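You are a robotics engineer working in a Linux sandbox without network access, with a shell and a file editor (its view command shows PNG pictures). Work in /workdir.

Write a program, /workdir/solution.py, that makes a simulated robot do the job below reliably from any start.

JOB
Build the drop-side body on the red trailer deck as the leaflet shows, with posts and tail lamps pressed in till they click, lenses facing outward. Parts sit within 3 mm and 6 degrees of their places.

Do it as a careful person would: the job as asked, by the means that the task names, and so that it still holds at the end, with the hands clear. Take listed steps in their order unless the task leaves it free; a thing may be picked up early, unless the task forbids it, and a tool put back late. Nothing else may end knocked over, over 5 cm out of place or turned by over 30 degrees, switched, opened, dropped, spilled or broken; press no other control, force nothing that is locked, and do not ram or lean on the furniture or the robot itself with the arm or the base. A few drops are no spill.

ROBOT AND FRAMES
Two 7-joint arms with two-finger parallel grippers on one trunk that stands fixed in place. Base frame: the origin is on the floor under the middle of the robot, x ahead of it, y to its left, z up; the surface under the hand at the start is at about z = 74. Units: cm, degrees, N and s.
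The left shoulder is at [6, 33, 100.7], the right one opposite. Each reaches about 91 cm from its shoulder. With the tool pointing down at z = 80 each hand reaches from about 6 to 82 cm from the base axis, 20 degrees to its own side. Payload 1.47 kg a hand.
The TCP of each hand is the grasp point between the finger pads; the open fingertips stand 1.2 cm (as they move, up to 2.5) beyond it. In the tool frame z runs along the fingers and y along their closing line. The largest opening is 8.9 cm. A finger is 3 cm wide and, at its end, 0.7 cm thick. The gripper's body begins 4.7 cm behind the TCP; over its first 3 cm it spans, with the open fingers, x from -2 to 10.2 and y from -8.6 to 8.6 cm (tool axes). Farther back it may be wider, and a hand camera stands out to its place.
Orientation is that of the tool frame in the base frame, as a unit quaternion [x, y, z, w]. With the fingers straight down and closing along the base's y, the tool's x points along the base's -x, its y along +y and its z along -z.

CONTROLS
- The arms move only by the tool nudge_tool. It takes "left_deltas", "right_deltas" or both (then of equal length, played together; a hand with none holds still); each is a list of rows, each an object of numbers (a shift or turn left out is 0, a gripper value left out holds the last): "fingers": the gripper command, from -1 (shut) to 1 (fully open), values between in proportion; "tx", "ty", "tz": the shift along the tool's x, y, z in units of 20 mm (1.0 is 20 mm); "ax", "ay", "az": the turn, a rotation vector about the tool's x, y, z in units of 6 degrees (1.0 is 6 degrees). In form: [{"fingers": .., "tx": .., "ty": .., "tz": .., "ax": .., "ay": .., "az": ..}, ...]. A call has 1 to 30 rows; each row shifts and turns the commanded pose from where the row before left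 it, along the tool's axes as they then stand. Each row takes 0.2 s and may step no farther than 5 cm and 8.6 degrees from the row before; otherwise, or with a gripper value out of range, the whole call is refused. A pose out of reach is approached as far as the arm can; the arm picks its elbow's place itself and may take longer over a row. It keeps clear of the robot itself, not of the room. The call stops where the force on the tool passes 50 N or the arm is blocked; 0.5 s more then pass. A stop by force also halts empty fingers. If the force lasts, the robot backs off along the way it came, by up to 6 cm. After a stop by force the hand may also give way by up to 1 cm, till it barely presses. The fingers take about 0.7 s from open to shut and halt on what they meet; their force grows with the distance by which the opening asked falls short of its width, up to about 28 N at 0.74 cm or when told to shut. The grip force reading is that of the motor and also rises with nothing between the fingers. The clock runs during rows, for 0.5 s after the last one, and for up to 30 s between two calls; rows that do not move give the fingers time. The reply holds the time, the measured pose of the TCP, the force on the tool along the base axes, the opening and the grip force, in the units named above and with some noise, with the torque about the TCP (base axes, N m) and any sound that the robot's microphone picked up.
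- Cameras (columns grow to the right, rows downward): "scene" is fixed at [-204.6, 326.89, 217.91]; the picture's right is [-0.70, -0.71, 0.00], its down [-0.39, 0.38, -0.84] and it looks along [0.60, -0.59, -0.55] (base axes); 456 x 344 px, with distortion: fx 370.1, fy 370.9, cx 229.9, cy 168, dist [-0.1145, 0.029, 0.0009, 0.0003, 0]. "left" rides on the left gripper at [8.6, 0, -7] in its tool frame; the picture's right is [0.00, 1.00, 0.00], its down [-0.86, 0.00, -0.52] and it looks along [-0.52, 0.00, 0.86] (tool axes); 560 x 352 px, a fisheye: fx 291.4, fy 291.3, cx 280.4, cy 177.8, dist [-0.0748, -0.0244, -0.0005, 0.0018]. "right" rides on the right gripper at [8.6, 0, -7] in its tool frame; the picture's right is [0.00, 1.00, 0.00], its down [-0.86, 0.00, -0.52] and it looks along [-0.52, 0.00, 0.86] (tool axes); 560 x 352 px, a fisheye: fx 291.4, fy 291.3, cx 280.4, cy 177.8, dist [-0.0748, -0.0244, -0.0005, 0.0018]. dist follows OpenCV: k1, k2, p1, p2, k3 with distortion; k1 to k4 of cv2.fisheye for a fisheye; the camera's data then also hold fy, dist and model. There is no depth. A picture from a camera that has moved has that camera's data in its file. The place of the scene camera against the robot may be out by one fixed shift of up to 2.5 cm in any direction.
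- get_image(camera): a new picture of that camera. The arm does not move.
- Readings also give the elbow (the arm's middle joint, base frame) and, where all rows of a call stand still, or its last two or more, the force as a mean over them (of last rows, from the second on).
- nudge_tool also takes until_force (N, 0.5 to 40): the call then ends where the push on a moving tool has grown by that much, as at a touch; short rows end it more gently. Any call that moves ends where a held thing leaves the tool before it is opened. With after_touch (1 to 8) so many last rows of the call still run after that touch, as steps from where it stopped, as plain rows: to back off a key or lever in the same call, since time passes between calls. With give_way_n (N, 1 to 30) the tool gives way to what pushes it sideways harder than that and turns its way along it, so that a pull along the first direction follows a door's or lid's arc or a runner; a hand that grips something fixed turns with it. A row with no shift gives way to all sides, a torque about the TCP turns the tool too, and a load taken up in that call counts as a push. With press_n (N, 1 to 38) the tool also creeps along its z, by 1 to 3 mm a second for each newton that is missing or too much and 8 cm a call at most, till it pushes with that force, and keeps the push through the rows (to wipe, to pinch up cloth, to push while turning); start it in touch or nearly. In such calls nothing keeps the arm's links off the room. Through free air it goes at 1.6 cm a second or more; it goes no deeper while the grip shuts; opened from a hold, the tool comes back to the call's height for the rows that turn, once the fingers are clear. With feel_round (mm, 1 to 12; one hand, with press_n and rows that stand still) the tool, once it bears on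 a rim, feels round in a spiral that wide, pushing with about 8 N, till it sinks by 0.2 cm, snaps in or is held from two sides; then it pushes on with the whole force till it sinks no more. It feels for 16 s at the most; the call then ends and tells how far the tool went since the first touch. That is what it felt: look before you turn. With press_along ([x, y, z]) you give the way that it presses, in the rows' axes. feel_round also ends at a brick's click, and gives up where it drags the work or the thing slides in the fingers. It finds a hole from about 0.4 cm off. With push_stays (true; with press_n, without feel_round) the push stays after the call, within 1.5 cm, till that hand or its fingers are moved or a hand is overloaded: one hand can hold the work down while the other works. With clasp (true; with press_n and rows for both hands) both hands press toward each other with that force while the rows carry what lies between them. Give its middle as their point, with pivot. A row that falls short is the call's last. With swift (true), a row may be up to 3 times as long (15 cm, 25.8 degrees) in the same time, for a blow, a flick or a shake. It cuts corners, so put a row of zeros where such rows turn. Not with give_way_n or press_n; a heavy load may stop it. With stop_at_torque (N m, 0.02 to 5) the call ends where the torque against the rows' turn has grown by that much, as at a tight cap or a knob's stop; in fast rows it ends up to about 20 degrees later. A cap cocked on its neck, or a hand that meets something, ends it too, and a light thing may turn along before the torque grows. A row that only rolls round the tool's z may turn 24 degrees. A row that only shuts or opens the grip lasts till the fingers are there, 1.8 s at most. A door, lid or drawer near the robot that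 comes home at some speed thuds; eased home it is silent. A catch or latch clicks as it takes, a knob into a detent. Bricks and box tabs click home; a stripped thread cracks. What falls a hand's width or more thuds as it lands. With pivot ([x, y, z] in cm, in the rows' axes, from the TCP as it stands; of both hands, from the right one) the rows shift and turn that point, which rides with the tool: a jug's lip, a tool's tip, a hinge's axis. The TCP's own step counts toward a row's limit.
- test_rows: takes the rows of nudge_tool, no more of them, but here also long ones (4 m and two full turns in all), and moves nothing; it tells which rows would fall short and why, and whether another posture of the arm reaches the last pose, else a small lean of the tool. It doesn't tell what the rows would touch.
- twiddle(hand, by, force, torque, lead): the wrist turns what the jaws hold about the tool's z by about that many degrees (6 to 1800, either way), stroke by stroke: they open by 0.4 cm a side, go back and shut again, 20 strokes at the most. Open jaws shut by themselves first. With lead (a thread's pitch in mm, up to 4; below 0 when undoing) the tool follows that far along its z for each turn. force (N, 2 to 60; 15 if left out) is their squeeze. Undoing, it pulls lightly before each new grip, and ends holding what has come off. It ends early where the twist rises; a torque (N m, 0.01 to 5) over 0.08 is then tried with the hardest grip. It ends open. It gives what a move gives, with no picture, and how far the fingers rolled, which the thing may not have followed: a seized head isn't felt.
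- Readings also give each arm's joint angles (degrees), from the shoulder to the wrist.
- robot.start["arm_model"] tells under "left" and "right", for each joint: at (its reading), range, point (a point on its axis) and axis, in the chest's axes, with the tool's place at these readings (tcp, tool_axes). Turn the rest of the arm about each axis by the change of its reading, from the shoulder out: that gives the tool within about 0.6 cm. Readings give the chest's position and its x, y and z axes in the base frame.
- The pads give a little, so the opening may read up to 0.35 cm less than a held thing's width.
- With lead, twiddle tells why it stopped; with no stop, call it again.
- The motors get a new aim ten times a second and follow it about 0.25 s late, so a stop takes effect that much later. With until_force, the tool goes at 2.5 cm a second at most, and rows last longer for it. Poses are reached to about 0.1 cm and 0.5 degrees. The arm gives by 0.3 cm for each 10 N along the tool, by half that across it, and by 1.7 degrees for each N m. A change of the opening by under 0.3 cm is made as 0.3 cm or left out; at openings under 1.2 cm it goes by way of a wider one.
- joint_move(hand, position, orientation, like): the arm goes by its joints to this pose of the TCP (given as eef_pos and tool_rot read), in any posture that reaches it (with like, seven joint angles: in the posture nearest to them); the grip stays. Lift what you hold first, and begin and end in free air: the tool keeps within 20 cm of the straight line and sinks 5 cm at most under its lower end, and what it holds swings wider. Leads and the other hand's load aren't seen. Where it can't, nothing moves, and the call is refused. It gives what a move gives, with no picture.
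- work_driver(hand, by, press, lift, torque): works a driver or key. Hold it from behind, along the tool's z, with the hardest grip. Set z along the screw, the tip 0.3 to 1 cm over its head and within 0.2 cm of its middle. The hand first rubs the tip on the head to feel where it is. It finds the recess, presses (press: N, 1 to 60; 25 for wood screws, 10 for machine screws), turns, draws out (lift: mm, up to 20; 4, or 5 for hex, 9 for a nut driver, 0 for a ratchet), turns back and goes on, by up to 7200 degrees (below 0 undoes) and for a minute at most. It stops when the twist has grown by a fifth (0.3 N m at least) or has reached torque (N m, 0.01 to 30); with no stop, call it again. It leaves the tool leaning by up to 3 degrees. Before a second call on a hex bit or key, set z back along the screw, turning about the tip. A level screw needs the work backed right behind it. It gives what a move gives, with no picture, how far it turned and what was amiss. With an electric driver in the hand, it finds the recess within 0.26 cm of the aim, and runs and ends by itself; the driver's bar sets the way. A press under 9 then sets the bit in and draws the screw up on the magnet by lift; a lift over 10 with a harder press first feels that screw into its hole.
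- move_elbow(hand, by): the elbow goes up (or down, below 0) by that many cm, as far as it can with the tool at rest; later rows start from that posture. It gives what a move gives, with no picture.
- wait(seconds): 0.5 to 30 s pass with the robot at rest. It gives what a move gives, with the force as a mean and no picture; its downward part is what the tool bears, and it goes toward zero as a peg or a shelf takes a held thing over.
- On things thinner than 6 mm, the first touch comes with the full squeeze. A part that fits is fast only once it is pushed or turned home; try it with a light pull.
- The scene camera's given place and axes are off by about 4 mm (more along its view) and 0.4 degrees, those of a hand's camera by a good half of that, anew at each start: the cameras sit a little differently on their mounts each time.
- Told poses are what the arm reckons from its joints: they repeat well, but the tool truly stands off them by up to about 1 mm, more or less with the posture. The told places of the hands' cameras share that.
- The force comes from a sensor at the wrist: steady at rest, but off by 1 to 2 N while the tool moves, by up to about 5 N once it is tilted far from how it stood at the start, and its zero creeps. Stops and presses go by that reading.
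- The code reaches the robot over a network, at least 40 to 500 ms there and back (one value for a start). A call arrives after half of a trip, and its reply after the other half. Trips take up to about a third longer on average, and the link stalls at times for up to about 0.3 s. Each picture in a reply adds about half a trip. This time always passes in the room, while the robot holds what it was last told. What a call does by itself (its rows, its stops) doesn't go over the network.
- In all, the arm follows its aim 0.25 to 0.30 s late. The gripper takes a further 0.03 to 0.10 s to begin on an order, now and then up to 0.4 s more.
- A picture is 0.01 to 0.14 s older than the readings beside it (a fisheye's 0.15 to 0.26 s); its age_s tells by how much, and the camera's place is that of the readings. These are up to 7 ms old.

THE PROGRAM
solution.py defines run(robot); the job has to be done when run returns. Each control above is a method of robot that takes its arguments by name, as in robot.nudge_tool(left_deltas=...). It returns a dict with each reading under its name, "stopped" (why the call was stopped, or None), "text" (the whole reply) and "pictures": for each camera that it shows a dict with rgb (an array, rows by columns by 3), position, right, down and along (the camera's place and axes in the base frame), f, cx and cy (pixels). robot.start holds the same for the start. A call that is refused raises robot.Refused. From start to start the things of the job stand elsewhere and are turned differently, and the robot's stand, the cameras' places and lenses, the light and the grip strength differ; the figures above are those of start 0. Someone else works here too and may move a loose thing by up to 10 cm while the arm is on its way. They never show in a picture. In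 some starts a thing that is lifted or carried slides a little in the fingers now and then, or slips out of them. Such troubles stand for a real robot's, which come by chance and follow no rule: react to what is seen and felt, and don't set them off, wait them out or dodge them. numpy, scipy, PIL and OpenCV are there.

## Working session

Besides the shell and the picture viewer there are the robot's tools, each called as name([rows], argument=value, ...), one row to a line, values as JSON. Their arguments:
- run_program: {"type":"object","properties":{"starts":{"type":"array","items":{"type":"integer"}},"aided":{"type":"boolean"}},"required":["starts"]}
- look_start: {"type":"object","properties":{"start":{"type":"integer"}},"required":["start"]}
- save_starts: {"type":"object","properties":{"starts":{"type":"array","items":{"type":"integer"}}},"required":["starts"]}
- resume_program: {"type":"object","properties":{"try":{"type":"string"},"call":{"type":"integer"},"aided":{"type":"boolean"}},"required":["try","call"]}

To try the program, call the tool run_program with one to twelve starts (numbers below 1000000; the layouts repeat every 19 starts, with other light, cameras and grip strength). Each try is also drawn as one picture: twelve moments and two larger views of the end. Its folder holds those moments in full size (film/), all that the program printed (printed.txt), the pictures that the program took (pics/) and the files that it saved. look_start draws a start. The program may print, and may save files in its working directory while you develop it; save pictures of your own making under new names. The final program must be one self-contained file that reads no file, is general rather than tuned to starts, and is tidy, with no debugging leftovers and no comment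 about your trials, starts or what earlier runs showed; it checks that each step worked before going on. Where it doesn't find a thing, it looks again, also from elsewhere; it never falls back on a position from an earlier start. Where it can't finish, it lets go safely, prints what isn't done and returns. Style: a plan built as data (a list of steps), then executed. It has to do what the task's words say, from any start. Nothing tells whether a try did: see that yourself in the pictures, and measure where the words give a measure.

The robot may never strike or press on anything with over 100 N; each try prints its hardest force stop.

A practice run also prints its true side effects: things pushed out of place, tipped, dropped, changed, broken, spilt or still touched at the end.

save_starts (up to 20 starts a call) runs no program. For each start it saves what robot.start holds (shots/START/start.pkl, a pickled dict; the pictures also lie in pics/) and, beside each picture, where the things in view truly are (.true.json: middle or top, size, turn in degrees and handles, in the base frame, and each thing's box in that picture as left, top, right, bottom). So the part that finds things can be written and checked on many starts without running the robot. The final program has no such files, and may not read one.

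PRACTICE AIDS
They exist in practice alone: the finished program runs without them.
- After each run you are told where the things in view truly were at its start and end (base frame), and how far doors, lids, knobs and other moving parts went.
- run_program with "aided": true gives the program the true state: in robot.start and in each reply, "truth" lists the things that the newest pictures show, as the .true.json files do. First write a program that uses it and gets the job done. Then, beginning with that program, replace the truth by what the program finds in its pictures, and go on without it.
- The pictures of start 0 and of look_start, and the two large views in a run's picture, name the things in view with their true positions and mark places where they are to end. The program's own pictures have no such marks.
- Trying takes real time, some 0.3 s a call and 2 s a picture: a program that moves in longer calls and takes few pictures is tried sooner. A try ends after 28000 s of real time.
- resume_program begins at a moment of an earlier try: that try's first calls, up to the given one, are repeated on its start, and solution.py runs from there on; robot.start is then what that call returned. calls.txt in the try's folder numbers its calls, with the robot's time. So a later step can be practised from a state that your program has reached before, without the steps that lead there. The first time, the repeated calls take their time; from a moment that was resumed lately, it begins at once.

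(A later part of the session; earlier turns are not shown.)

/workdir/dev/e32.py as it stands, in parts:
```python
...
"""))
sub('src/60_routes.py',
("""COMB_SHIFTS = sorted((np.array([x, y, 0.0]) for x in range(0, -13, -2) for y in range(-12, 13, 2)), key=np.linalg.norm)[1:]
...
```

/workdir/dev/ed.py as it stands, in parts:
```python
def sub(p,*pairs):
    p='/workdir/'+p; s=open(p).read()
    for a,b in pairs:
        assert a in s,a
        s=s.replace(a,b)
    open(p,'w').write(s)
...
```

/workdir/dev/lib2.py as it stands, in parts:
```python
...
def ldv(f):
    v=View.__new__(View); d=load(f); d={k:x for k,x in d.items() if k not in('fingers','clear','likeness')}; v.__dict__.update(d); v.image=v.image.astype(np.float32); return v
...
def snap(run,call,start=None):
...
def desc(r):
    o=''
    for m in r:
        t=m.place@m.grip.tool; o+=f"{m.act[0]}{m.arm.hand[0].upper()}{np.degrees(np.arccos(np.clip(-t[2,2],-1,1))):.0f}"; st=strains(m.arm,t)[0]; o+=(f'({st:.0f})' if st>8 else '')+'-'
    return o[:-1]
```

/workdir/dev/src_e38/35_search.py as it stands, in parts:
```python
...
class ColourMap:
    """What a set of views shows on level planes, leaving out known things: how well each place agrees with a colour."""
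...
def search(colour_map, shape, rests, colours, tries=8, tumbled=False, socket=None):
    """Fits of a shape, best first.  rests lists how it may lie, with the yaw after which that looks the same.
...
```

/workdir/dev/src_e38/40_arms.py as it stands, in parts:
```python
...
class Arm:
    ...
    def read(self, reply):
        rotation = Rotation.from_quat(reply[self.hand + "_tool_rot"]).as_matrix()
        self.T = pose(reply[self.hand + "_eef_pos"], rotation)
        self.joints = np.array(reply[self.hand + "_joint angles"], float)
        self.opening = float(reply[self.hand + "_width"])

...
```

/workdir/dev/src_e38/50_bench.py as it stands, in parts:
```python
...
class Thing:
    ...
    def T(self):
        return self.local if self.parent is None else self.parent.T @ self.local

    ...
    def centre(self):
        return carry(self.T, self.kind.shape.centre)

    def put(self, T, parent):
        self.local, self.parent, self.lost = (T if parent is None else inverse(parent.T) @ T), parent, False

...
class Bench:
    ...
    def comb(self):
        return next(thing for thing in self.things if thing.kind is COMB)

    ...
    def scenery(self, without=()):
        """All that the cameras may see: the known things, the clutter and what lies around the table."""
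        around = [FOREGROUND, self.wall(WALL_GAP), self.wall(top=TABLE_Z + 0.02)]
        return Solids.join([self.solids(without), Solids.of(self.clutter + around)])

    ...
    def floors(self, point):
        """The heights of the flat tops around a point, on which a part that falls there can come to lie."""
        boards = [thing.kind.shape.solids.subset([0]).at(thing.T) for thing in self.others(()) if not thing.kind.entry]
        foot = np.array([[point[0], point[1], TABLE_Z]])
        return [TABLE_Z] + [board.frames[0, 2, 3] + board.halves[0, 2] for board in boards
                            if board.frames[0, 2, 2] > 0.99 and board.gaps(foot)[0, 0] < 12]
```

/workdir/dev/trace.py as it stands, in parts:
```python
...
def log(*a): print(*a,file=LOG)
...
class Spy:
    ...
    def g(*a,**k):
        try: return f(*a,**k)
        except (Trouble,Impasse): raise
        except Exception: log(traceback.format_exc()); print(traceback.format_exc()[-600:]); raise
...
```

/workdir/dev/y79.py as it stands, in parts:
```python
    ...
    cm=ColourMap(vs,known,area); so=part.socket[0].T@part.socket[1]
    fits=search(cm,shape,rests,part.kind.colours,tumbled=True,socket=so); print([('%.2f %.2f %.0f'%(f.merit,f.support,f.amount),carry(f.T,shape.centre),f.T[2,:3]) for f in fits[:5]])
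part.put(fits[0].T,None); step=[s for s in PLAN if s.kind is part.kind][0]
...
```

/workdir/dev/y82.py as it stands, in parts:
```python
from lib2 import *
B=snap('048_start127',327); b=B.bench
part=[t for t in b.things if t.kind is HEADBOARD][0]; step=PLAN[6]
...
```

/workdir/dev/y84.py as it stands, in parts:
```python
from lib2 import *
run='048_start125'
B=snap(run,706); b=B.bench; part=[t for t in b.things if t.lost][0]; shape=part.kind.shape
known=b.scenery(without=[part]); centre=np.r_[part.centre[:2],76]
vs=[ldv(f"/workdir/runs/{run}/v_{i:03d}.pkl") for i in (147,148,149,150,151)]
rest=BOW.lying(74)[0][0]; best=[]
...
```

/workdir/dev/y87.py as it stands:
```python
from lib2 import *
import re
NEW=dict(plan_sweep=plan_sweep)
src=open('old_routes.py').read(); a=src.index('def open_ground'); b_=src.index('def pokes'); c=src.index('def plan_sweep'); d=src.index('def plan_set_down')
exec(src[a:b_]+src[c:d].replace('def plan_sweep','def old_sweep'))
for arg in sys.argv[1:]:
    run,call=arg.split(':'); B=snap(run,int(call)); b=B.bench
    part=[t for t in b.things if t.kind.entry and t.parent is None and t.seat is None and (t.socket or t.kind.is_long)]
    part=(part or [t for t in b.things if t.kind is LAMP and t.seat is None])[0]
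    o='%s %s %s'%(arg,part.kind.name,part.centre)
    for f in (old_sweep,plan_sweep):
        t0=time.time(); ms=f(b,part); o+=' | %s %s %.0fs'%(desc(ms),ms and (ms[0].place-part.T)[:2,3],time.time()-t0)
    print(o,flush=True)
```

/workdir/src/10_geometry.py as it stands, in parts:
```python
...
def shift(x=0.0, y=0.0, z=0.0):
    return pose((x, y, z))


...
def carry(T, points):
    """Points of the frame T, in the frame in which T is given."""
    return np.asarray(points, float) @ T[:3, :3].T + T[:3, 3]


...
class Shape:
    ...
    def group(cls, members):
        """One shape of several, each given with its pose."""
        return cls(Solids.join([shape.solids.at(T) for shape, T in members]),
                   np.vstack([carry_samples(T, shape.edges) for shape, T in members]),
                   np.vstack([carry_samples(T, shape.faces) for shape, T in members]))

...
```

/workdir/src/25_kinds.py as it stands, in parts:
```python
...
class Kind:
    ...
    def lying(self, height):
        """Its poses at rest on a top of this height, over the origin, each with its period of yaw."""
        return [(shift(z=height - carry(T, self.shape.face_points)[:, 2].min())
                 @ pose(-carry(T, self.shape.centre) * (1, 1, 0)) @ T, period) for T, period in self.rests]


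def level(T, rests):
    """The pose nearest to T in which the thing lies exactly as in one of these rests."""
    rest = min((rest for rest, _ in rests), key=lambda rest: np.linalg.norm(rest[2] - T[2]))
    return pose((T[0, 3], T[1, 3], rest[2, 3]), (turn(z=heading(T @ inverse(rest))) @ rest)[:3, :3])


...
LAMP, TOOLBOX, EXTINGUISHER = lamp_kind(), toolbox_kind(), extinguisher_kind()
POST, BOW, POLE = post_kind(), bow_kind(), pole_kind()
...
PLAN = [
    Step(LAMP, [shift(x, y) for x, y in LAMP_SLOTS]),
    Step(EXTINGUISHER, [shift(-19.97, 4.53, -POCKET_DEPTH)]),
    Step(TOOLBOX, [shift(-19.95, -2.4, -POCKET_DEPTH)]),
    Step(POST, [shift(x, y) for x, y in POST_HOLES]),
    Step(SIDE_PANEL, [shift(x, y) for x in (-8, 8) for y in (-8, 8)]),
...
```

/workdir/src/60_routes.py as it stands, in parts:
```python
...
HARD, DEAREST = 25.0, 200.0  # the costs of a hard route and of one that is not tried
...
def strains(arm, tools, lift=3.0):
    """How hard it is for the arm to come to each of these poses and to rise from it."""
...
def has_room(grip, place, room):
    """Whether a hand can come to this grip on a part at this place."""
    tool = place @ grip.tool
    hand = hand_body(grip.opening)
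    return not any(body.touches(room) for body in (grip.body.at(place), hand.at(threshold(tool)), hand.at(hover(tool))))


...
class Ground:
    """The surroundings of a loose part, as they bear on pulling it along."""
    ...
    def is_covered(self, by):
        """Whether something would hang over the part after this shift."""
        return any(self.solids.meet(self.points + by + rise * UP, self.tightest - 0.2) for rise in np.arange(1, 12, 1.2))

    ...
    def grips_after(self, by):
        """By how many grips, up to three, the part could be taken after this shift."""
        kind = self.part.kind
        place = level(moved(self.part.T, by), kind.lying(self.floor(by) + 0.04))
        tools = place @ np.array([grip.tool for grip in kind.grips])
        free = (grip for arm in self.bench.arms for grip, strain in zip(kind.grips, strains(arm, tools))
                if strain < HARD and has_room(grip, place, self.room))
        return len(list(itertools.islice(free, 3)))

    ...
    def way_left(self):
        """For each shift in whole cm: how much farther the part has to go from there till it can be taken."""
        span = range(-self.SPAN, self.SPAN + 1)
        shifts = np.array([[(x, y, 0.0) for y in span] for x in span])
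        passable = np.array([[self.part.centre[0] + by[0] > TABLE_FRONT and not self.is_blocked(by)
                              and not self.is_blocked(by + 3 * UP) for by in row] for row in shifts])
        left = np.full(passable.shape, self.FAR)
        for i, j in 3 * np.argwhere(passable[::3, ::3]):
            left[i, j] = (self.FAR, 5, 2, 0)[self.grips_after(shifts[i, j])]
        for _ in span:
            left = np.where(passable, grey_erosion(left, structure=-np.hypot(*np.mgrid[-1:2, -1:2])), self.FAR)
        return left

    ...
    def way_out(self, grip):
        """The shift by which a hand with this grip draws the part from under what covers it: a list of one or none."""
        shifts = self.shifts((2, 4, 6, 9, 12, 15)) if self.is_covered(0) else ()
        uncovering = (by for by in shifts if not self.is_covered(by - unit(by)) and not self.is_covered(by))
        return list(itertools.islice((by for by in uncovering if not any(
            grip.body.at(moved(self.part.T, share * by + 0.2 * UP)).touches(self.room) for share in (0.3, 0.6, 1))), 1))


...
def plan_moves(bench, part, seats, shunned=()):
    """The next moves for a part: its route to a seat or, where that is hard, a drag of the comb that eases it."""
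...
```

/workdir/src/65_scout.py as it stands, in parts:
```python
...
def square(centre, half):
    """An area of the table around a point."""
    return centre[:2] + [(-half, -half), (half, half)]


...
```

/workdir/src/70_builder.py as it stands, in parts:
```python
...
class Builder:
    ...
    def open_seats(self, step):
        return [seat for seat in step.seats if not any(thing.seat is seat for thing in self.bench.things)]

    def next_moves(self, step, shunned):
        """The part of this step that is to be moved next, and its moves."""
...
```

```bash
cd /workdir; PYTHONPATH=dev python - <<'E'
from ed import sub
sub('src/60_routes.py',
('''"""By how many grips, up to three, the part could be taken after this shift."""''','''"""By how many grips, up to three, the part could be taken after about this shift."""'''),
('''        free = (grip for arm in self.bench.arms for grip, strain in zip(kind.grips, strains(arm, tools))
                if strain < HARD and has_room(grip, place, self.room))
''','''        about = [shift(x, y) @ place for x in (-0.6, 0.6) for y in (-0.6, 0.6)]
        free = (grip for arm in self.bench.arms for grip, strain in zip(kind.grips, strains(arm, tools))
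                if strain < HARD and all(has_room(grip, T, self.room) for T in about))
'''),
('''        for _ in span:
            left = np.where(passable, grey_erosion(left, structure=-np.hypot(*np.mgrid[-1:2, -1:2])), self.FAR)
''','''        tolls = np.where(passable, 3 * cv2.blur(1.0 - passable, (3, 3)), self.FAR)  # narrow places are dear
        for _ in span:
            left = np.minimum(left, grey_erosion(left, structure=-np.hypot(*np.mgrid[-1:2, -1:2])) + tolls)
'''))
E
cd dev; OMP_NUM_THREADS=1 python y87.py 048_start128:133 048_start128:176 048_start128:198 048_start128:220 048_start128:242 048_start128:264 048_start128:286 048_start128:308 &
ls ../runs/048_start129/s_* | head -4; grep -n -B1 "^SWEEP" ../runs/04[0-8]_*/log.txt ../runs/03[0-9]_*/log.txt | grep resume | sed 's/..\/runs\///;s/\/log.txt-[0-9]*-== resume at /:/' | grep -v "128\|125" > /tmp/sw.txt; wc -l /tmp/sw.txt; OMP_NUM_THREADS=1 python y87.py $(head -9 /tmp/sw.txt) ; wait
```

```text
../runs/048_start129/s_0031.pkl
../runs/048_start129/s_0061.pkl
../runs/048_start129/s_0068.pkl
../runs/048_start129/s_0080.pkl
14 /tmp/sw.txt
048_start128:133 tail lamp [ 61.17 -27.85  75.1 ] | sR22 [2.9  0.78] 1s | sR22 [ 0. -8.] 11s
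048_start128:176 tail lamp [ 61.32 -27.98  74.91] | sR0 [2.9  0.78] 1s | sR0 [ 0. -8.] 11s
048_start128:198 tail lamp [ 63.8  -27.74  74.6 ] | sR0 [2.12 2.12] 1s | sR0 [ 0. -8.] 10s
048_start128:220 tail lamp [ 65.53 -26.14  74.6 ] | sR0 [-1.5 -2.6] 1s | sR0 [-2.07 -7.73] 10s
048_start128:242 tail lamp [ 64.48 -28.19  74.6 ] | sR0 [-0.78  2.9 ] 1s | sR0 [-2.07 -7.73] 12s
048_start128:264 tail lamp [ 64.09 -26.01  74.6 ] | sR0 [ 0. -3.] 1s | sR0 [-2.07 -7.73] 11s
048_start128:286 tail lamp [ 64.21 -28.27  74.6 ] | sR0 [1.5 2.6] 1s | sR0 [-2.07 -7.73] 11s
048_start128:308 tail lamp [ 65.37 -26.28  74.6 ] | sR0 [-1.5 -2.6] 1s | sR0 [-2.07 -7.73] 9sTraceback (most recent call last):
  File "/workdir/dev/y87.py", line 9, in <module>
    part=(part or [t for t in b.things if t.kind is LAMP and t.seat is None])[0]
         ~~~~~~~~~~~~~~~~~~~~~~~~~~~~~~~~~~~~~~~~~~~~~~~~~~~~~~~~~~~~~~~~~~~~^^^
IndexError: list index out of range
```

```bash
cd /workdir/dev; cat /tmp/sw.txt | tr '\n' ' '; python - <<'E'
s=open('y87.py').read()
s=s.replace("    part=(part or [t for t in b.things if t.kind is LAMP and t.seat is None])[0]\n","""    L=open(f'/workdir/runs/{run}/log.txt').read().split('== resume at %s\\n'%call)[-1]; name=re.search(r'SWEEP (.*?) (left|right)',L).group(1); at=np.array(re.search(r'SWEEP.* at \\[(.*?)\\]',L).group(1).split(),float)
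    part=min((t for t in b.things if t.kind.name==name),key=lambda t:np.linalg.norm(t.T[:3,3]-at))
""")
open('y87.py','w').write(s)
E
cat > y89.py <<'E'
from lib2 import *
for call in (573,603,633,667,698):
    B=snap('048_start125',call); b=B.bench; part=[t for t in b.things if t.kind is BOW and t.parent is None][0]; step=PLAN[7]
    t0=time.time(); ms=plan_moves(b,part,B.open_seats(step)); g=Ground(b,part); t1=time.time()
    print(call,desc(ms),'covered',g.is_covered(0),ms and g.way_out(ms[0].grip),'%.0f %.1f'%(t1-t0,time.time()-t1),flush=True)
B=snap('048_start127',327); ms=B.next_moves(PLAN[6],[])[1]; print(desc(ms),(ms[0].place-B.bench.comb.T)[:3,3])
run='048_start125'
B=snap(run,706); b=B.bench; part=[t for t in b.things if t.lost][0]; shape=part.kind.shape
known=b.scenery(without=[part]); centre=np.r_[part.centre[:2],76]; rests=[r for h in b.floors(centre) for r in part.kind.lying(h)]
vs=[ldv(f"/workdir/runs/{run}/v_{i:03d}.pkl") for i in (147,148,149)]
fits=search(ColourMap(vs,known,square(centre,16+shape.radius)),shape,rests,part.kind.colours,tumbled=True); print([('%.2f %.2f %.0f'%(f.merit,f.support,f.amount),carry(f.T,shape.centre)) for f in fits[:3]])
part.put(level(fits[0].T,rests),None); ms=B.next_moves(PLAN[7],[])[1]; print(desc(ms),Ground(b,part).way_out(ms[0].grip))
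E
OMP_NUM_THREADS=1 python y89.py > /tmp/b.txt 2>&1 & OMP_NUM_THREADS=1 python y87.py $(cat /tmp/sw.txt); wait; cat /tmp/b.txt
```

```text
040_start87:104 040_start87:322 043_start110:60 043_start112:343 044_start121:187 046_start122:336 048_start129:61 032_start53:60 032_start57:441 033_start64:124 037_start72:59 039_start87:144 039_start87:668 039_start91:63 040_start87:104 toolbox [55.2  48.61 75.53] | sL22 [-2.07 -7.73] 1s | sL22 [-5.66 -5.66] 9s
040_start87:322 side panel [76.89 15.68 74.3 ] | sL22 [-5.66  5.66] 1s | sL22 [-5.66  5.66] 7s
043_start110:60 tail lamp [67.91 45.23 74.6 ] | sL25 [ 2.5  -4.33] 1s | sL25 [ 0. -5.] 10s
043_start112:343 side panel [ 43.66 -11.19  74.3 ] | sL22 [4.   6.93] 1s | sL22 [0. 8.] 13s
044_start121:187 toolbox [55.31 44.54 75.53] | sL0 [-5.66 -5.66] 1s | sL0 [-5.66 -5.66] 9s
046_start122:336 side panel [56.95  6.76 74.3 ] | sL0 [-3.54  3.54] 1s | sL0 [0. 5.] 17s
048_start129:61 tail lamp [67.69 44.91 74.6 ] | sL22 [-1.5 -2.6] 1s | sL22 [-0.78 -2.9 ] 10s
032_start53:60 tail lamp [67.75 45.1  74.6 ] | sL25 [-3.54 -3.54] 2s | sL25 [ 0. -5.] 10s
032_start57:441 side panel [71.9  31.94 75.75] | sL0 [-2.6 -1.5] 1s | sL0 [-0.78 -2.9 ] 15s
033_start64:124 toolbox [55.34 44.67 75.53] | sL22 [-5.66 -5.66] 1s | sL22 [-5.66 -5.66] 9s
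037_start72:59 tail lamp [67.67 45.14 74.6 ] | sL22 [ 2.5  -4.33] 1s | sL25 [ 5.66 -5.66] 9s
039_start87:144 toolbox [55.19 48.61 75.53] | sL22 [-2.07 -7.73] 1s | sL22 [-5.66 -5.66] 9s
039_start87:668 roof bow [92.68 17.5  85.9 ] | sL45(9) [-6.93  4.  ] 0s | sL45 [-5.66  5.66] 10s
039_start91:63 tail lamp [67.68 45.28 74.6 ] | sL22 [-4.33 -2.5 ] 1s | sL22 [-3.54 -3.54] 9s
573  covered True [] 9 0.0
603  covered True [] 9 0.0
633 tR20-oR30-tL40-sL1 covered True [array([-10.39,   6.  ,   0.  ])] 1 0.1
667  covered True [] 10 0.0
698 tR0-oR42-tL48-sL1 covered True [array([-4.5 ,  7.79,  0.  ])] 2 0.1
dL0 [-2.  0.  0.]
[('0.83 0.85 238', array([43.53, 14.7 , 74.64])), ('0.72 0.87 238', array([43.52, 14.68, 74.58])), ('0.30 0.54 192', array([46.7 , 15.21, 74.65]))]
tR0-oR44-tL46-sL1 [array([-5.2,  3. ,  0. ])]
```

```bash
cd /workdir; cat build.sh; ls src dev | head -150; wc -l src/*; awk 'length>120{print FILENAME": "FNR": "length}' src/*.py; ls dev/*.txt dev/*.off 2>/dev/null
```

```text
#!/bin/bash
# build.sh [extra dev files...]
cd /workdir; cat src/*.py "$@" > solution.py; python -m py_compile solution.py && wc -l solution.py
dev:
base0.py
cal19.pkl
cal19b.pkl
cal3.pkl
drop.off
e1.py
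e10.py
e11.py
e12.py
e13.py
e14.py
e15.py
e16.py
e17.py
e18.py
e19.py
e2.py
e20.py
e21.py
e22.py
e23.py
e24.py
e25.py
e26.py
e27.py
e28.py
e29.py
e3.py
e30.py
e31.py
e32.py
e33.py
e34.py
e35.py
e36.py
e37.py
e38.py
ed.py
ex1.py
ex2.py
ex3.py
ex4.py
fing.pkl
kin0.py
knock.off
lg.py
lg.sh
lib.py
lib2.py
old_routes.py
probe1.py
r1.py
r2.py
r3.py
r4.py
r5.py
r6.py
reach.py
resume.txt
rr.sh
src_e31
src_e35
src_e36
src_e38
t1.py
t10.py
t11.py
t2.py
t3.py
t4.py
t5.py
t6.py
t7.py
t8.py
t9.py
trace.py
u1.py
u2.py
u3.py
u4.py
und.py
w0.pkl
w1.pkl
w10.pkl
w11.pkl
w12.pkl
w13.pkl
w14.pkl
w15.pkl
w16.pkl
w17.pkl
w18.pkl
w2.pkl
w3.pkl
w4.pkl
w5.pkl
w6.pkl
w7.pkl
w8.pkl
w9.pkl
x1.py
x2.py
x3.py
xb.py
y1.py
y10.py
y11.py
y12.py
y13.py
y14.py
y15.py
y16.py
y17.py
y18.py
y19.py
y2.py
y20.py
y21.py
y22.py
y23.py
y24.py
y25.py
y26.py
y27.py
y28.py
y29.py
y3.py
y30.py
y31.py
y32.py
y33.py
y34.py
y35.py
y36.py
y37.py
y38.py
y39.py
y4.py
y40.py
y41.py
y42.py
y43.py
y44.py
y45.py
y46.py
y47.py
y48.py
y49.py
y5.py
   301 src/10_geometry.py
   144 src/20_shapes.py
   224 src/25_kinds.py
   269 src/30_vision.py
   348 src/35_search.py
    50 src/37_calibration.py
   182 src/40_arms.py
    95 src/50_bench.py
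   365 src/60_routes.py
    91 src/62_travel.py
   359 src/65_scout.py
   321 src/70_builder.py
  2749 total
src/60_routes.py: 238: 121
dev/drop.off
dev/knock.off
dev/resume.txt
```

```bash
cd /workdir; cat src/60_routes.py
```

```text
# ---------------------------------------------------------------- the way of a part to its seat

PASS_COST, REST_COST, DRAG_COST, FAILURE_COST = 20.0, 25.0, 5.0, 15.0
HARD, DEAREST = 25.0, 200.0  # the costs of a hard route and of one that is not tried
MIDDLE = np.array([46.0, 0.0])  # of the area that both hands reach well
TABLE_FRONT = 32.0  # no part is pulled nearer than this
EASY_REACH = 66.0  # from a shoulder, for a hand that points down
COMB_SHIFTS = sorted((np.array([x, y, 0.0]) for x in range(0, -13, -2) for y in range(-12, 13, 2) if x or y),
                     key=np.linalg.norm)


@dataclass(eq=False)
class Move:
    """One act of one arm: "take", "offer", "rest", "drag", "sweep" or "seat", with the part at the given pose."""
    act: str
    arm: Arm
    grip: Grip
    place: np.ndarray
    seat: np.ndarray = None


def hover(tool):
    """The pose from which a hand looks before it goes in."""
    return shift(-2, 0, 3) @ tool @ shift(z=-5)


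def threshold(tool):
    """The pose from which a hand goes straight in."""
    return tool @ shift(z=-3)


def strains(arm, tools, lift=3.0):
    """How hard it is for the arm to come to each of these poses and to rise from it."""
    tools = np.array(tools).reshape(-1, 4, 4)
    from_berth = [np.linalg.norm((tools @ shift(z=z) - arm.partner.berth)[:, :2, 3], axis=1) for z in (0, -WRIST)]
    costs, usable = np.full(len(tools), np.inf), (tools[:, 2, 2] < 0.1) & (np.minimum(*from_berth) > 18)
    tools = tools[usable]
    stages = np.stack([tools, hover(tools), shift(z=lift) @ tools])
    camera_low = np.maximum(0, -tools[:, 2, 0])
    costs[usable] = arm.kinematics.solve(stages)[1].reshape(3, -1).max(axis=0) + 6 * camera_low
    return costs


def has_room(grip, place, room):
    """Whether a hand can come to this grip on a part at this place."""
    tool = place @ grip.tool
    hand = hand_body(grip.opening)
    return not any(body.touches(room) for body in (grip.body.at(place), hand.at(threshold(tool)), hand.at(hover(tool))))


class Router:
    """Searches for the cheapest moves that bring a part to one of the seats.

    A part goes there in one hand if it can; else it is passed to the other hand or laid down and taken anew.
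    """

    def __init__(self, bench, part, seats, shunned=()):
        self.bench, self.part, self.seats, self.shunned = bench, part, seats, shunned
        self.grips, self.room = part.kind.grips, bench.room(without=[part])
        self.verdicts = {}

    def route(self):
        """The cost and the moves; no moves if there is no way."""
        queue, order, reached = [], itertools.count(), set()

        def extend(route, cost, options):
            for extra, moves in options:
                if cost + extra < DEAREST:
                    heapq.heappush(queue, (cost + extra, next(order), route, moves))

        arm = self.part.parent
        if isinstance(arm, Arm):
            extend([], 0.0, self.onward(arm, arm.grip, FAILURE_COST * len(self.shunned)))
        else:
            extend([], 0.0, self.takes(self.part.T))
        while queue:
            cost, _, route, moves = heapq.heappop(queue)
            first, last = moves[0], moves[-1]
            state = (last.arm, last.grip.hold) if last.act == "take" else id(last.place)
            if state in reached or not self.is_free(last):
                continue
            if first.place is None:
                extend(route, cost, self.meetings(*moves))
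            elif last.act == "seat":
                return cost, route + moves
            else:
                reached.add(state)
                options = self.onward(last.arm, last.grip) if last.act == "take" else self.takes(last.place)
                extend(route + moves, cost, options)
        return np.inf, []

    def is_free(self, move):
        if move not in self.verdicts:
            self.verdicts[move] = has_room(move.grip, move.place, self.room)
        return self.verdicts[move]

    def toll(self, grip):
        """What a grip costs for having failed before."""
        return FAILURE_COST * self.shunned.count(grip)

    def takes(self, place):
        """The ways to take the part from this place, with their costs."""
        return [(strain + grip.cost + self.toll(grip), [Move("take", arm, grip, place)]) for arm in self.bench.arms
                for grip, strain in zip(self.grips, strains(arm, [place @ grip.tool for grip in self.grips]))]

    @cached_property
    def seatings(self):
        """For each arm and hold: the ways to seat the part, with their costs."""
        seatings = defaultdict(list)
        for arm, seat in itertools.product(self.bench.arms, self.seats):
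            place = self.bench.deck.T @ seat
            tools = place @ np.array([grip.tool for grip in self.grips])
            lean = np.degrees(np.arccos(np.clip(-tools[:, 2, 2], -1, 1)))
            for grip, cost in zip(self.grips, strains(arm, tools, self.part.kind.entry + 2) + (lean / 12) ** 2):
                if cost < DEAREST:
                    seatings[arm, grip.hold].append((cost + self.toll(grip), Move("seat", arm, grip, place, seat)))
        return seatings

    def best_seating(self, arm, grip):
        """The cheapest way to seat the part from this grip: a list of one or none."""
        options = sorted(self.seatings[arm, grip.hold], key=lambda option: option[0])
        return list(itertools.islice((option for option in options if self.is_free(option[1])), 1))

    def onward(self, arm, grip, doubt=0.0):
        """What can follow once this arm holds the part by this grip.  Doubt makes passing it on dearer."""
        options = [(cost, [move]) for cost, move in self.best_seating(arm, grip)]
        for other in self.grips:
            if np.linalg.norm(carry(grip.tool - other.tool, (0, 0, -WRIST))) > 22:  # the wrists keep apart
                passing = [Move("offer", arm, grip, None), Move("take", arm.partner, other, None)]
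                options += [(PASS_COST + doubt + cost + other.cost, passing + [move])
                            for cost, move in self.best_seating(arm.partner, other)]
        return options + self.rests(arm, grip, self.rest_places)

    def rests(self, arm, grip, places):
        """The ways to lay the part down at these places, with their costs."""
        moves = [Move("rest", arm, twin, place) for twin in self.grips if twin.hold == grip.hold for place in places]
        costs = REST_COST + strains(arm, [move.place @ move.grip.tool for move in moves])
        return [(cost, [move]) for move, cost in zip(moves, costs) if cost < DEAREST]

    def meetings(self, offer, take, seating):
        """These moves at the best place where both hands can hold the part, with the cost: a list of one or none."""
        if not (has_room_beside(offer.grip, take.grip) and has_room_beside(take.grip, offer.grip)):
            return []
        wrists = {move.arm.hand: carry(move.grip.tool, (0, 0, -WRIST)) for move in (offer, take)}
        left, right = wrists["left"], wrists["right"]
        middle, across = (offer.grip.tool[:3, 3] + take.grip.tool[:3, 3]) / 2, unit(left - right)
        ahead = unit(np.cross(across, (left + right) / 2 - middle + offer.grip.tool[:3, 0]))
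        upright = inverse(pose(middle, np.c_[ahead, across, np.cross(ahead, across)]))
        places = np.array([shift(x, 0, z) @ turn(y=-roll) @ upright
                           for x in (42, 50, 58) for z in (86, 92, 98, 104) for roll in (0, 25, 50)])
        costs = sum(strains(move.arm, places @ move.grip.tool) for move in (offer, take)) / 2
        costs += 0.2 * (places[:, 2, 3] - 86)
        both = Body.join([self.part.kind.shape.body] + [offer.grip.body, take.grip.body])
        for i in np.argsort(costs):
            if costs[i] < DEAREST and not both.at(places[i]).touches(self.room, 3.0):
                return [(costs[i], [replace(offer, place=places[i]), replace(take, place=places[i]), seating])]
        return []

    @cached_property
    def free_spots(self):
        """Spots of the table or of the deck's planks that have room for the part."""
        spots = [np.array([x, y, TABLE_Z]) for x in range(36, 67, 5) for y in range(-30, 31, 5)]
        spots += [carry(self.bench.deck.T, (x, 0, 0)) for x in (-8, 0, 8)]
        ring = np.array([(r * np.cos(a), r * np.sin(a), z) for r in np.arange(0, self.part.kind.shape.radius + 3.5)
                         for a in spaced(np.pi, 0.25) for z in (0.5, 3.0)])
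        spots.sort(key=lambda spot: np.linalg.norm(spot[:2] - MIDDLE))
        return list(itertools.islice((spot for spot in spots if not self.room.solids.meet(spot + ring, 0.3)), 2))

    @cached_property
    def rest_places(self):
        """Poses in which the part could be laid down."""
        return [shift(*spot[:2]) @ turn(z=yaw) @ rest for spot in self.free_spots
                for rest, period in self.part.kind.lying(spot[2] + 0.04) for yaw in range(0, period, 30)]


def has_room_beside(grip, other):
    """Whether a hand can come to one grip of a part while the other hand has the other grip."""
    hand = hand_body(grip.opening)
    stages = (grip.body, hand.at(threshold(grip.tool)), hand.at(grip.tool @ shift(z=-7)))
    return not any(body.touches(other.body) for body in stages)


def drag_corner(by):
    """A holder is pulled aside first and then nearer, and pushed back the other way round."""
    return by * ((1, 0, 0) if by[0] > 0 else (0, 1, 0))


def drags(bench, holder, shifts, leaning=()):
    """For each of these shifts by which a hand can drag the holder, from under the leaning parts: the move."""
    around, nearby = bench.room(without=[*bench.family(holder), *leaning]), bench.room(without=[holder])
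    body, grips = bench.shape_of(holder).body, holder.kind.grips
    takes = [(strain + grip.cost, Move("drag", arm, grip, holder.T)) for arm in bench.arms
             for grip, strain in zip(grips, strains(arm, [holder.T @ grip.tool for grip in grips])) if strain < DEAREST]
    takes = [move for _, move in sorted(takes, key=lambda option: option[0]) if has_room(move.grip, move.place, nearby)]
    hovering = moved(level(holder.T, holder.kind.lying(TABLE_Z)), 0.7 * UP)
    for by in shifts:
        corner = drag_corner(by)
        way = (by, (by + corner) / 2, corner, corner / 2)
        if not any(body.at(moved(hovering, stage)).touches(around, 0.4) for stage in way):
            ends = (replace(take, place=moved(take.place, by)) for take in takes)
            yield from itertools.islice((move for move in ends if has_room(move.grip, move.place, around)
                                         and strains(move.arm, move.place @ move.grip.tool)[0] < DEAREST), 1)


def plan_clearing(bench, part):
    """A drag of the comb away from a loose part that it hems in."""
    comb, points = bench.comb, carry(part.T, part.kind.shape.body.points)
    solids = bench.shape_of(comb).solids.at(comb.T)

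    def gap(by):
        return min(solids.gaps(points - by).min(), 9.0)

    now = gap(0)
    shifts = [by for by in COMB_SHIFTS if now < 3 and gap(by) > now + 3 and gap(drag_corner(by) / 2) > now - 0.1]
    shifts.sort(key=lambda by: 0.2 * np.linalg.norm(by) - gap(by))
    return list(itertools.islice(drags(bench, comb, shifts, [part]), 1))


class Ground:
    """The surroundings of a loose part, as they bear on pulling it along."""

    SPAN, FAR = 24, 40.0

    def __init__(self, bench, part):
        self.bench, self.part, self.room = bench, part, bench.room(without=[part])
        self.points = carry(part.T, part.kind.shape.body.points) + 0.4 * UP
        gaps = self.room.solids.gaps(part.centre[None])[:, 0]
        self.solids = self.room.solids.subset(gaps < part.kind.shape.radius + 1.5 * self.SPAN)
        self.tightest = min(0.0, self.solids.gaps(self.points).min()) - 0.1

    def is_blocked(self, by):
        return self.solids.meet(self.points + by, self.tightest)

    def is_covered(self, by):
        """Whether something would hang over the part after this shift."""
        return any(self.solids.meet(self.points + by + rise * UP, self.tightest - 0.2) for rise in np.arange(1, 12, 1.2))

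    def shifts(self, lengths):
        """The shifts of these lengths that nothing blocks."""
        for length, bearing in itertools.product(lengths, range(0, 360, 15)):
            by = carry(turn(z=bearing), (length, 0, 0))
            if not any(self.is_blocked(share * by) for share in np.linspace(0, 1, length + 3)[1:]):
                yield by

    def floor(self, by):
        """The height of the top on which the part would lie after this shift."""
        centre = self.part.centre + by + 0.4 * UP
        return centre[2] - self.solids.cast(centre, -UP[None])[0][0]

    def grips_after(self, by):
        """By how many grips, up to three, the part could be taken after about this shift."""
        kind = self.part.kind
        place = level(moved(self.part.T, by), kind.lying(self.floor(by) + 0.04))
        tools = place @ np.array([grip.tool for grip in kind.grips])
        about = [shift(x, y) @ place for x in (-0.6, 0.6) for y in (-0.6, 0.6)]
        free = (grip for arm in self.bench.arms for grip, strain in zip(kind.grips, strains(arm, tools))
                if strain < HARD and all(has_room(grip, T, self.room) for T in about))
        return len(list(itertools.islice(free, 3)))

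    @cached_property
    def way_left(self):
        """For each shift in whole cm: how much farther the part has to go from there till it can be taken."""
        span = range(-self.SPAN, self.SPAN + 1)
        shifts = np.array([[(x, y, 0.0) for y in span] for x in span])
        passable = np.array([[self.part.centre[0] + by[0] > TABLE_FRONT and not self.is_blocked(by)
                              and not self.is_blocked(by + 3 * UP) for by in row] for row in shifts])
        left = np.full(passable.shape, self.FAR)
        for i, j in 3 * np.argwhere(passable[::3, ::3]):
            left[i, j] = (self.FAR, 5, 2, 0)[self.grips_after(shifts[i, j])]
        tolls = np.where(passable, 3 * cv2.blur(1.0 - passable, (3, 3)), self.FAR)  # narrow places are dear
        for _ in span:
            left = np.minimum(left, grey_erosion(left, structure=-np.hypot(*np.mgrid[-1:2, -1:2])) + tolls)
        return left

    def worth(self, by):
        """How well a shift takes the part away from what hems it in, into easy reach and toward a grip."""
        centre, floor = self.part.centre + by, self.floor(by)
        higher = self.solids.subset(self.solids.bounds()[1][:, 2] > floor + 0.5)
        landed = self.points + by + (floor - self.points[:, 2].min()) * UP
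        clearance = min(higher.gaps(landed + rise * UP).min(initial=6.0) for rise in (0, 2, 4))
        remote = max(0.0, np.linalg.norm(centre[:2] - MIDDLE) - 15)
        reach = min(np.linalg.norm((centre - arm.kinematics.shoulder)[:2]) for arm in self.bench.arms)
        i, j = np.floor(by[:2]).astype(int) + self.SPAN
        return (clearance - 0.2 * np.linalg.norm(by) - 0.2 * remote - 0.7 * max(0.0, reach - EASY_REACH)
                - self.way_left[i:i + 2, j:j + 2].min())

    def way_out(self, grip):
        """The shift by which a hand with this grip draws the part from under what covers it: a list of one or none."""
        shifts = self.shifts((2, 4, 6, 9, 12, 15)) if self.is_covered(0) else ()
        uncovering = (by for by in shifts if not self.is_covered(by - unit(by)) and not self.is_covered(by))
        return list(itertools.islice((by for by in uncovering if not any(
            grip.body.at(moved(self.part.T, share * by + 0.2 * UP)).touches(self.room) for share in (0.3, 0.6, 1))), 1))


def pokes(part):
    """Ways to set the shut fingers on top of a part: pairs of the point touched and the grip."""
    shape, tips = part.kind.shape, [(x, y, fingertip(0)) for x in (-HALF_FINGER, HALF_FINGER) for y in (-0.7, 0.7)]
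    tops = carry(part.T, shape.face_points)[shape.face_normals @ part.T[2, :3] > 0.4]
    tops = tops[np.argsort(-tops[:, 2])]
    cells = np.rint((tops - part.centre)[:, :2] / (0.3 + shape.radius / 5))
    tops = tops[np.unique(cells, axis=0, return_index=True)[1]]
    heart = carry(part.T, np.average(shape.face_points, axis=0, weights=shape.face_areas))
    leans = [(0, 0), (0, -25), (0, 25), (0, -45), (0, 45), (-22, 0), (22, 0)]
    for yaw, lean in itertools.product(range(0, 360, 30), leans):
        tool = turn(z=yaw) @ turn(*lean) @ DOWN
        corners = carry(tool, tips)
        lowest = corners[corners[:, 2] < corners[:, 2].min() + 0.05].mean(axis=0)
        for top in tops:
            cost = (np.hypot(*lean) / 18) ** 2 + 5 * np.linalg.norm((top - heart)[:2])
            yield top, Grip(inverse(part.T) @ moved(tool, top + 0.2 * UP - lowest), 0.0, cost, play=0.0)


def plan_sweep(bench, part):
    """A move that pulls a part for which there is no grip into the open, with the shut fingers pressed on it."""
    ground = Ground(bench, part)
    solids, room = part.kind.shape.solids.at(part.T), ground.room
    tops, grips = zip(*pokes(part))
    options = [(strain + grip.cost, top, Move("sweep", arm, grip, part.T)) for arm in bench.arms
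               for top, grip, strain in zip(tops, grips, strains(arm, [part.T @ grip.tool for grip in grips]))]
    options = sorted((option for option in options if option[0] < DEAREST), key=lambda option: option[0])
    options = list(itertools.islice((option for option in options if has_room(option[2].grip, part.T, room)), 80))
    for by in sorted(ground.shifts((3, 5, 8)), key=ground.worth, reverse=True)[:12]:
        def risk(option):
            """Its cost, raised if the fingers would leave the part by sliding a little."""
            return option[0] + 40 * max(0.0, solids.gaps((option[1] + unit(by) - 0.2 * UP)[None]).min())

        end = moved(part.T, by)
        for _, _, move in sorted(options, key=risk)[:12]:
            if (all(has_room(move.grip, between(part.T, end, share), room) for share in (0.5, 1))
                    and strains(move.arm, end @ move.grip.tool)[0] < DEAREST):
                return [replace(move, place=end)]
    return []


def plan_set_down(bench, arm):
    """A move that rids the hand of its load on a free spot: in one of the part's rests, or else just as it hangs."""
    part, router = arm.load, Router(bench, arm.load, [])
    foot = np.r_[part.centre[:2], carry(part.T, part.kind.shape.face_points)[:, 2].min()]
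    hanging = [pose(spot) @ turn(z=yaw) @ pose(-foot) @ part.T
               for spot in router.free_spots for yaw in range(0, 360, 30)]
    for places in (router.rest_places, hanging):
        for _, moves in sorted(router.rests(arm, arm.grip, places), key=lambda option: option[0]):
            if router.is_free(moves[0]):
                return moves
    return []


def plan_moves(bench, part, seats, shunned=()):
    """The next moves for a part: its route to a seat or, where that is hard, a drag of the comb that eases it."""
    cost, moves = Router(bench, part, seats, shunned).route()
    comb = bench.comb
    hard_in_comb = part.parent is comb and cost > HARD
    if hard_in_comb or not (moves or isinstance(part.parent, Arm)):
        home = comb.T
        for drag in drags(bench, comb, COMB_SHIFTS):
            toll = DRAG_COST + 4 * distance(home, drag.place)
            if cost - toll < (HARD / 3 if hard_in_comb else DEAREST):
                break
            comb.put(drag.place, None)
            eased = Router(bench, part, seats, shunned).route()[0] + toll
            comb.put(home, None)
            cost, moves = min((cost, moves), (eased, [drag]), key=lambda option: option[0])
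    return moves
```

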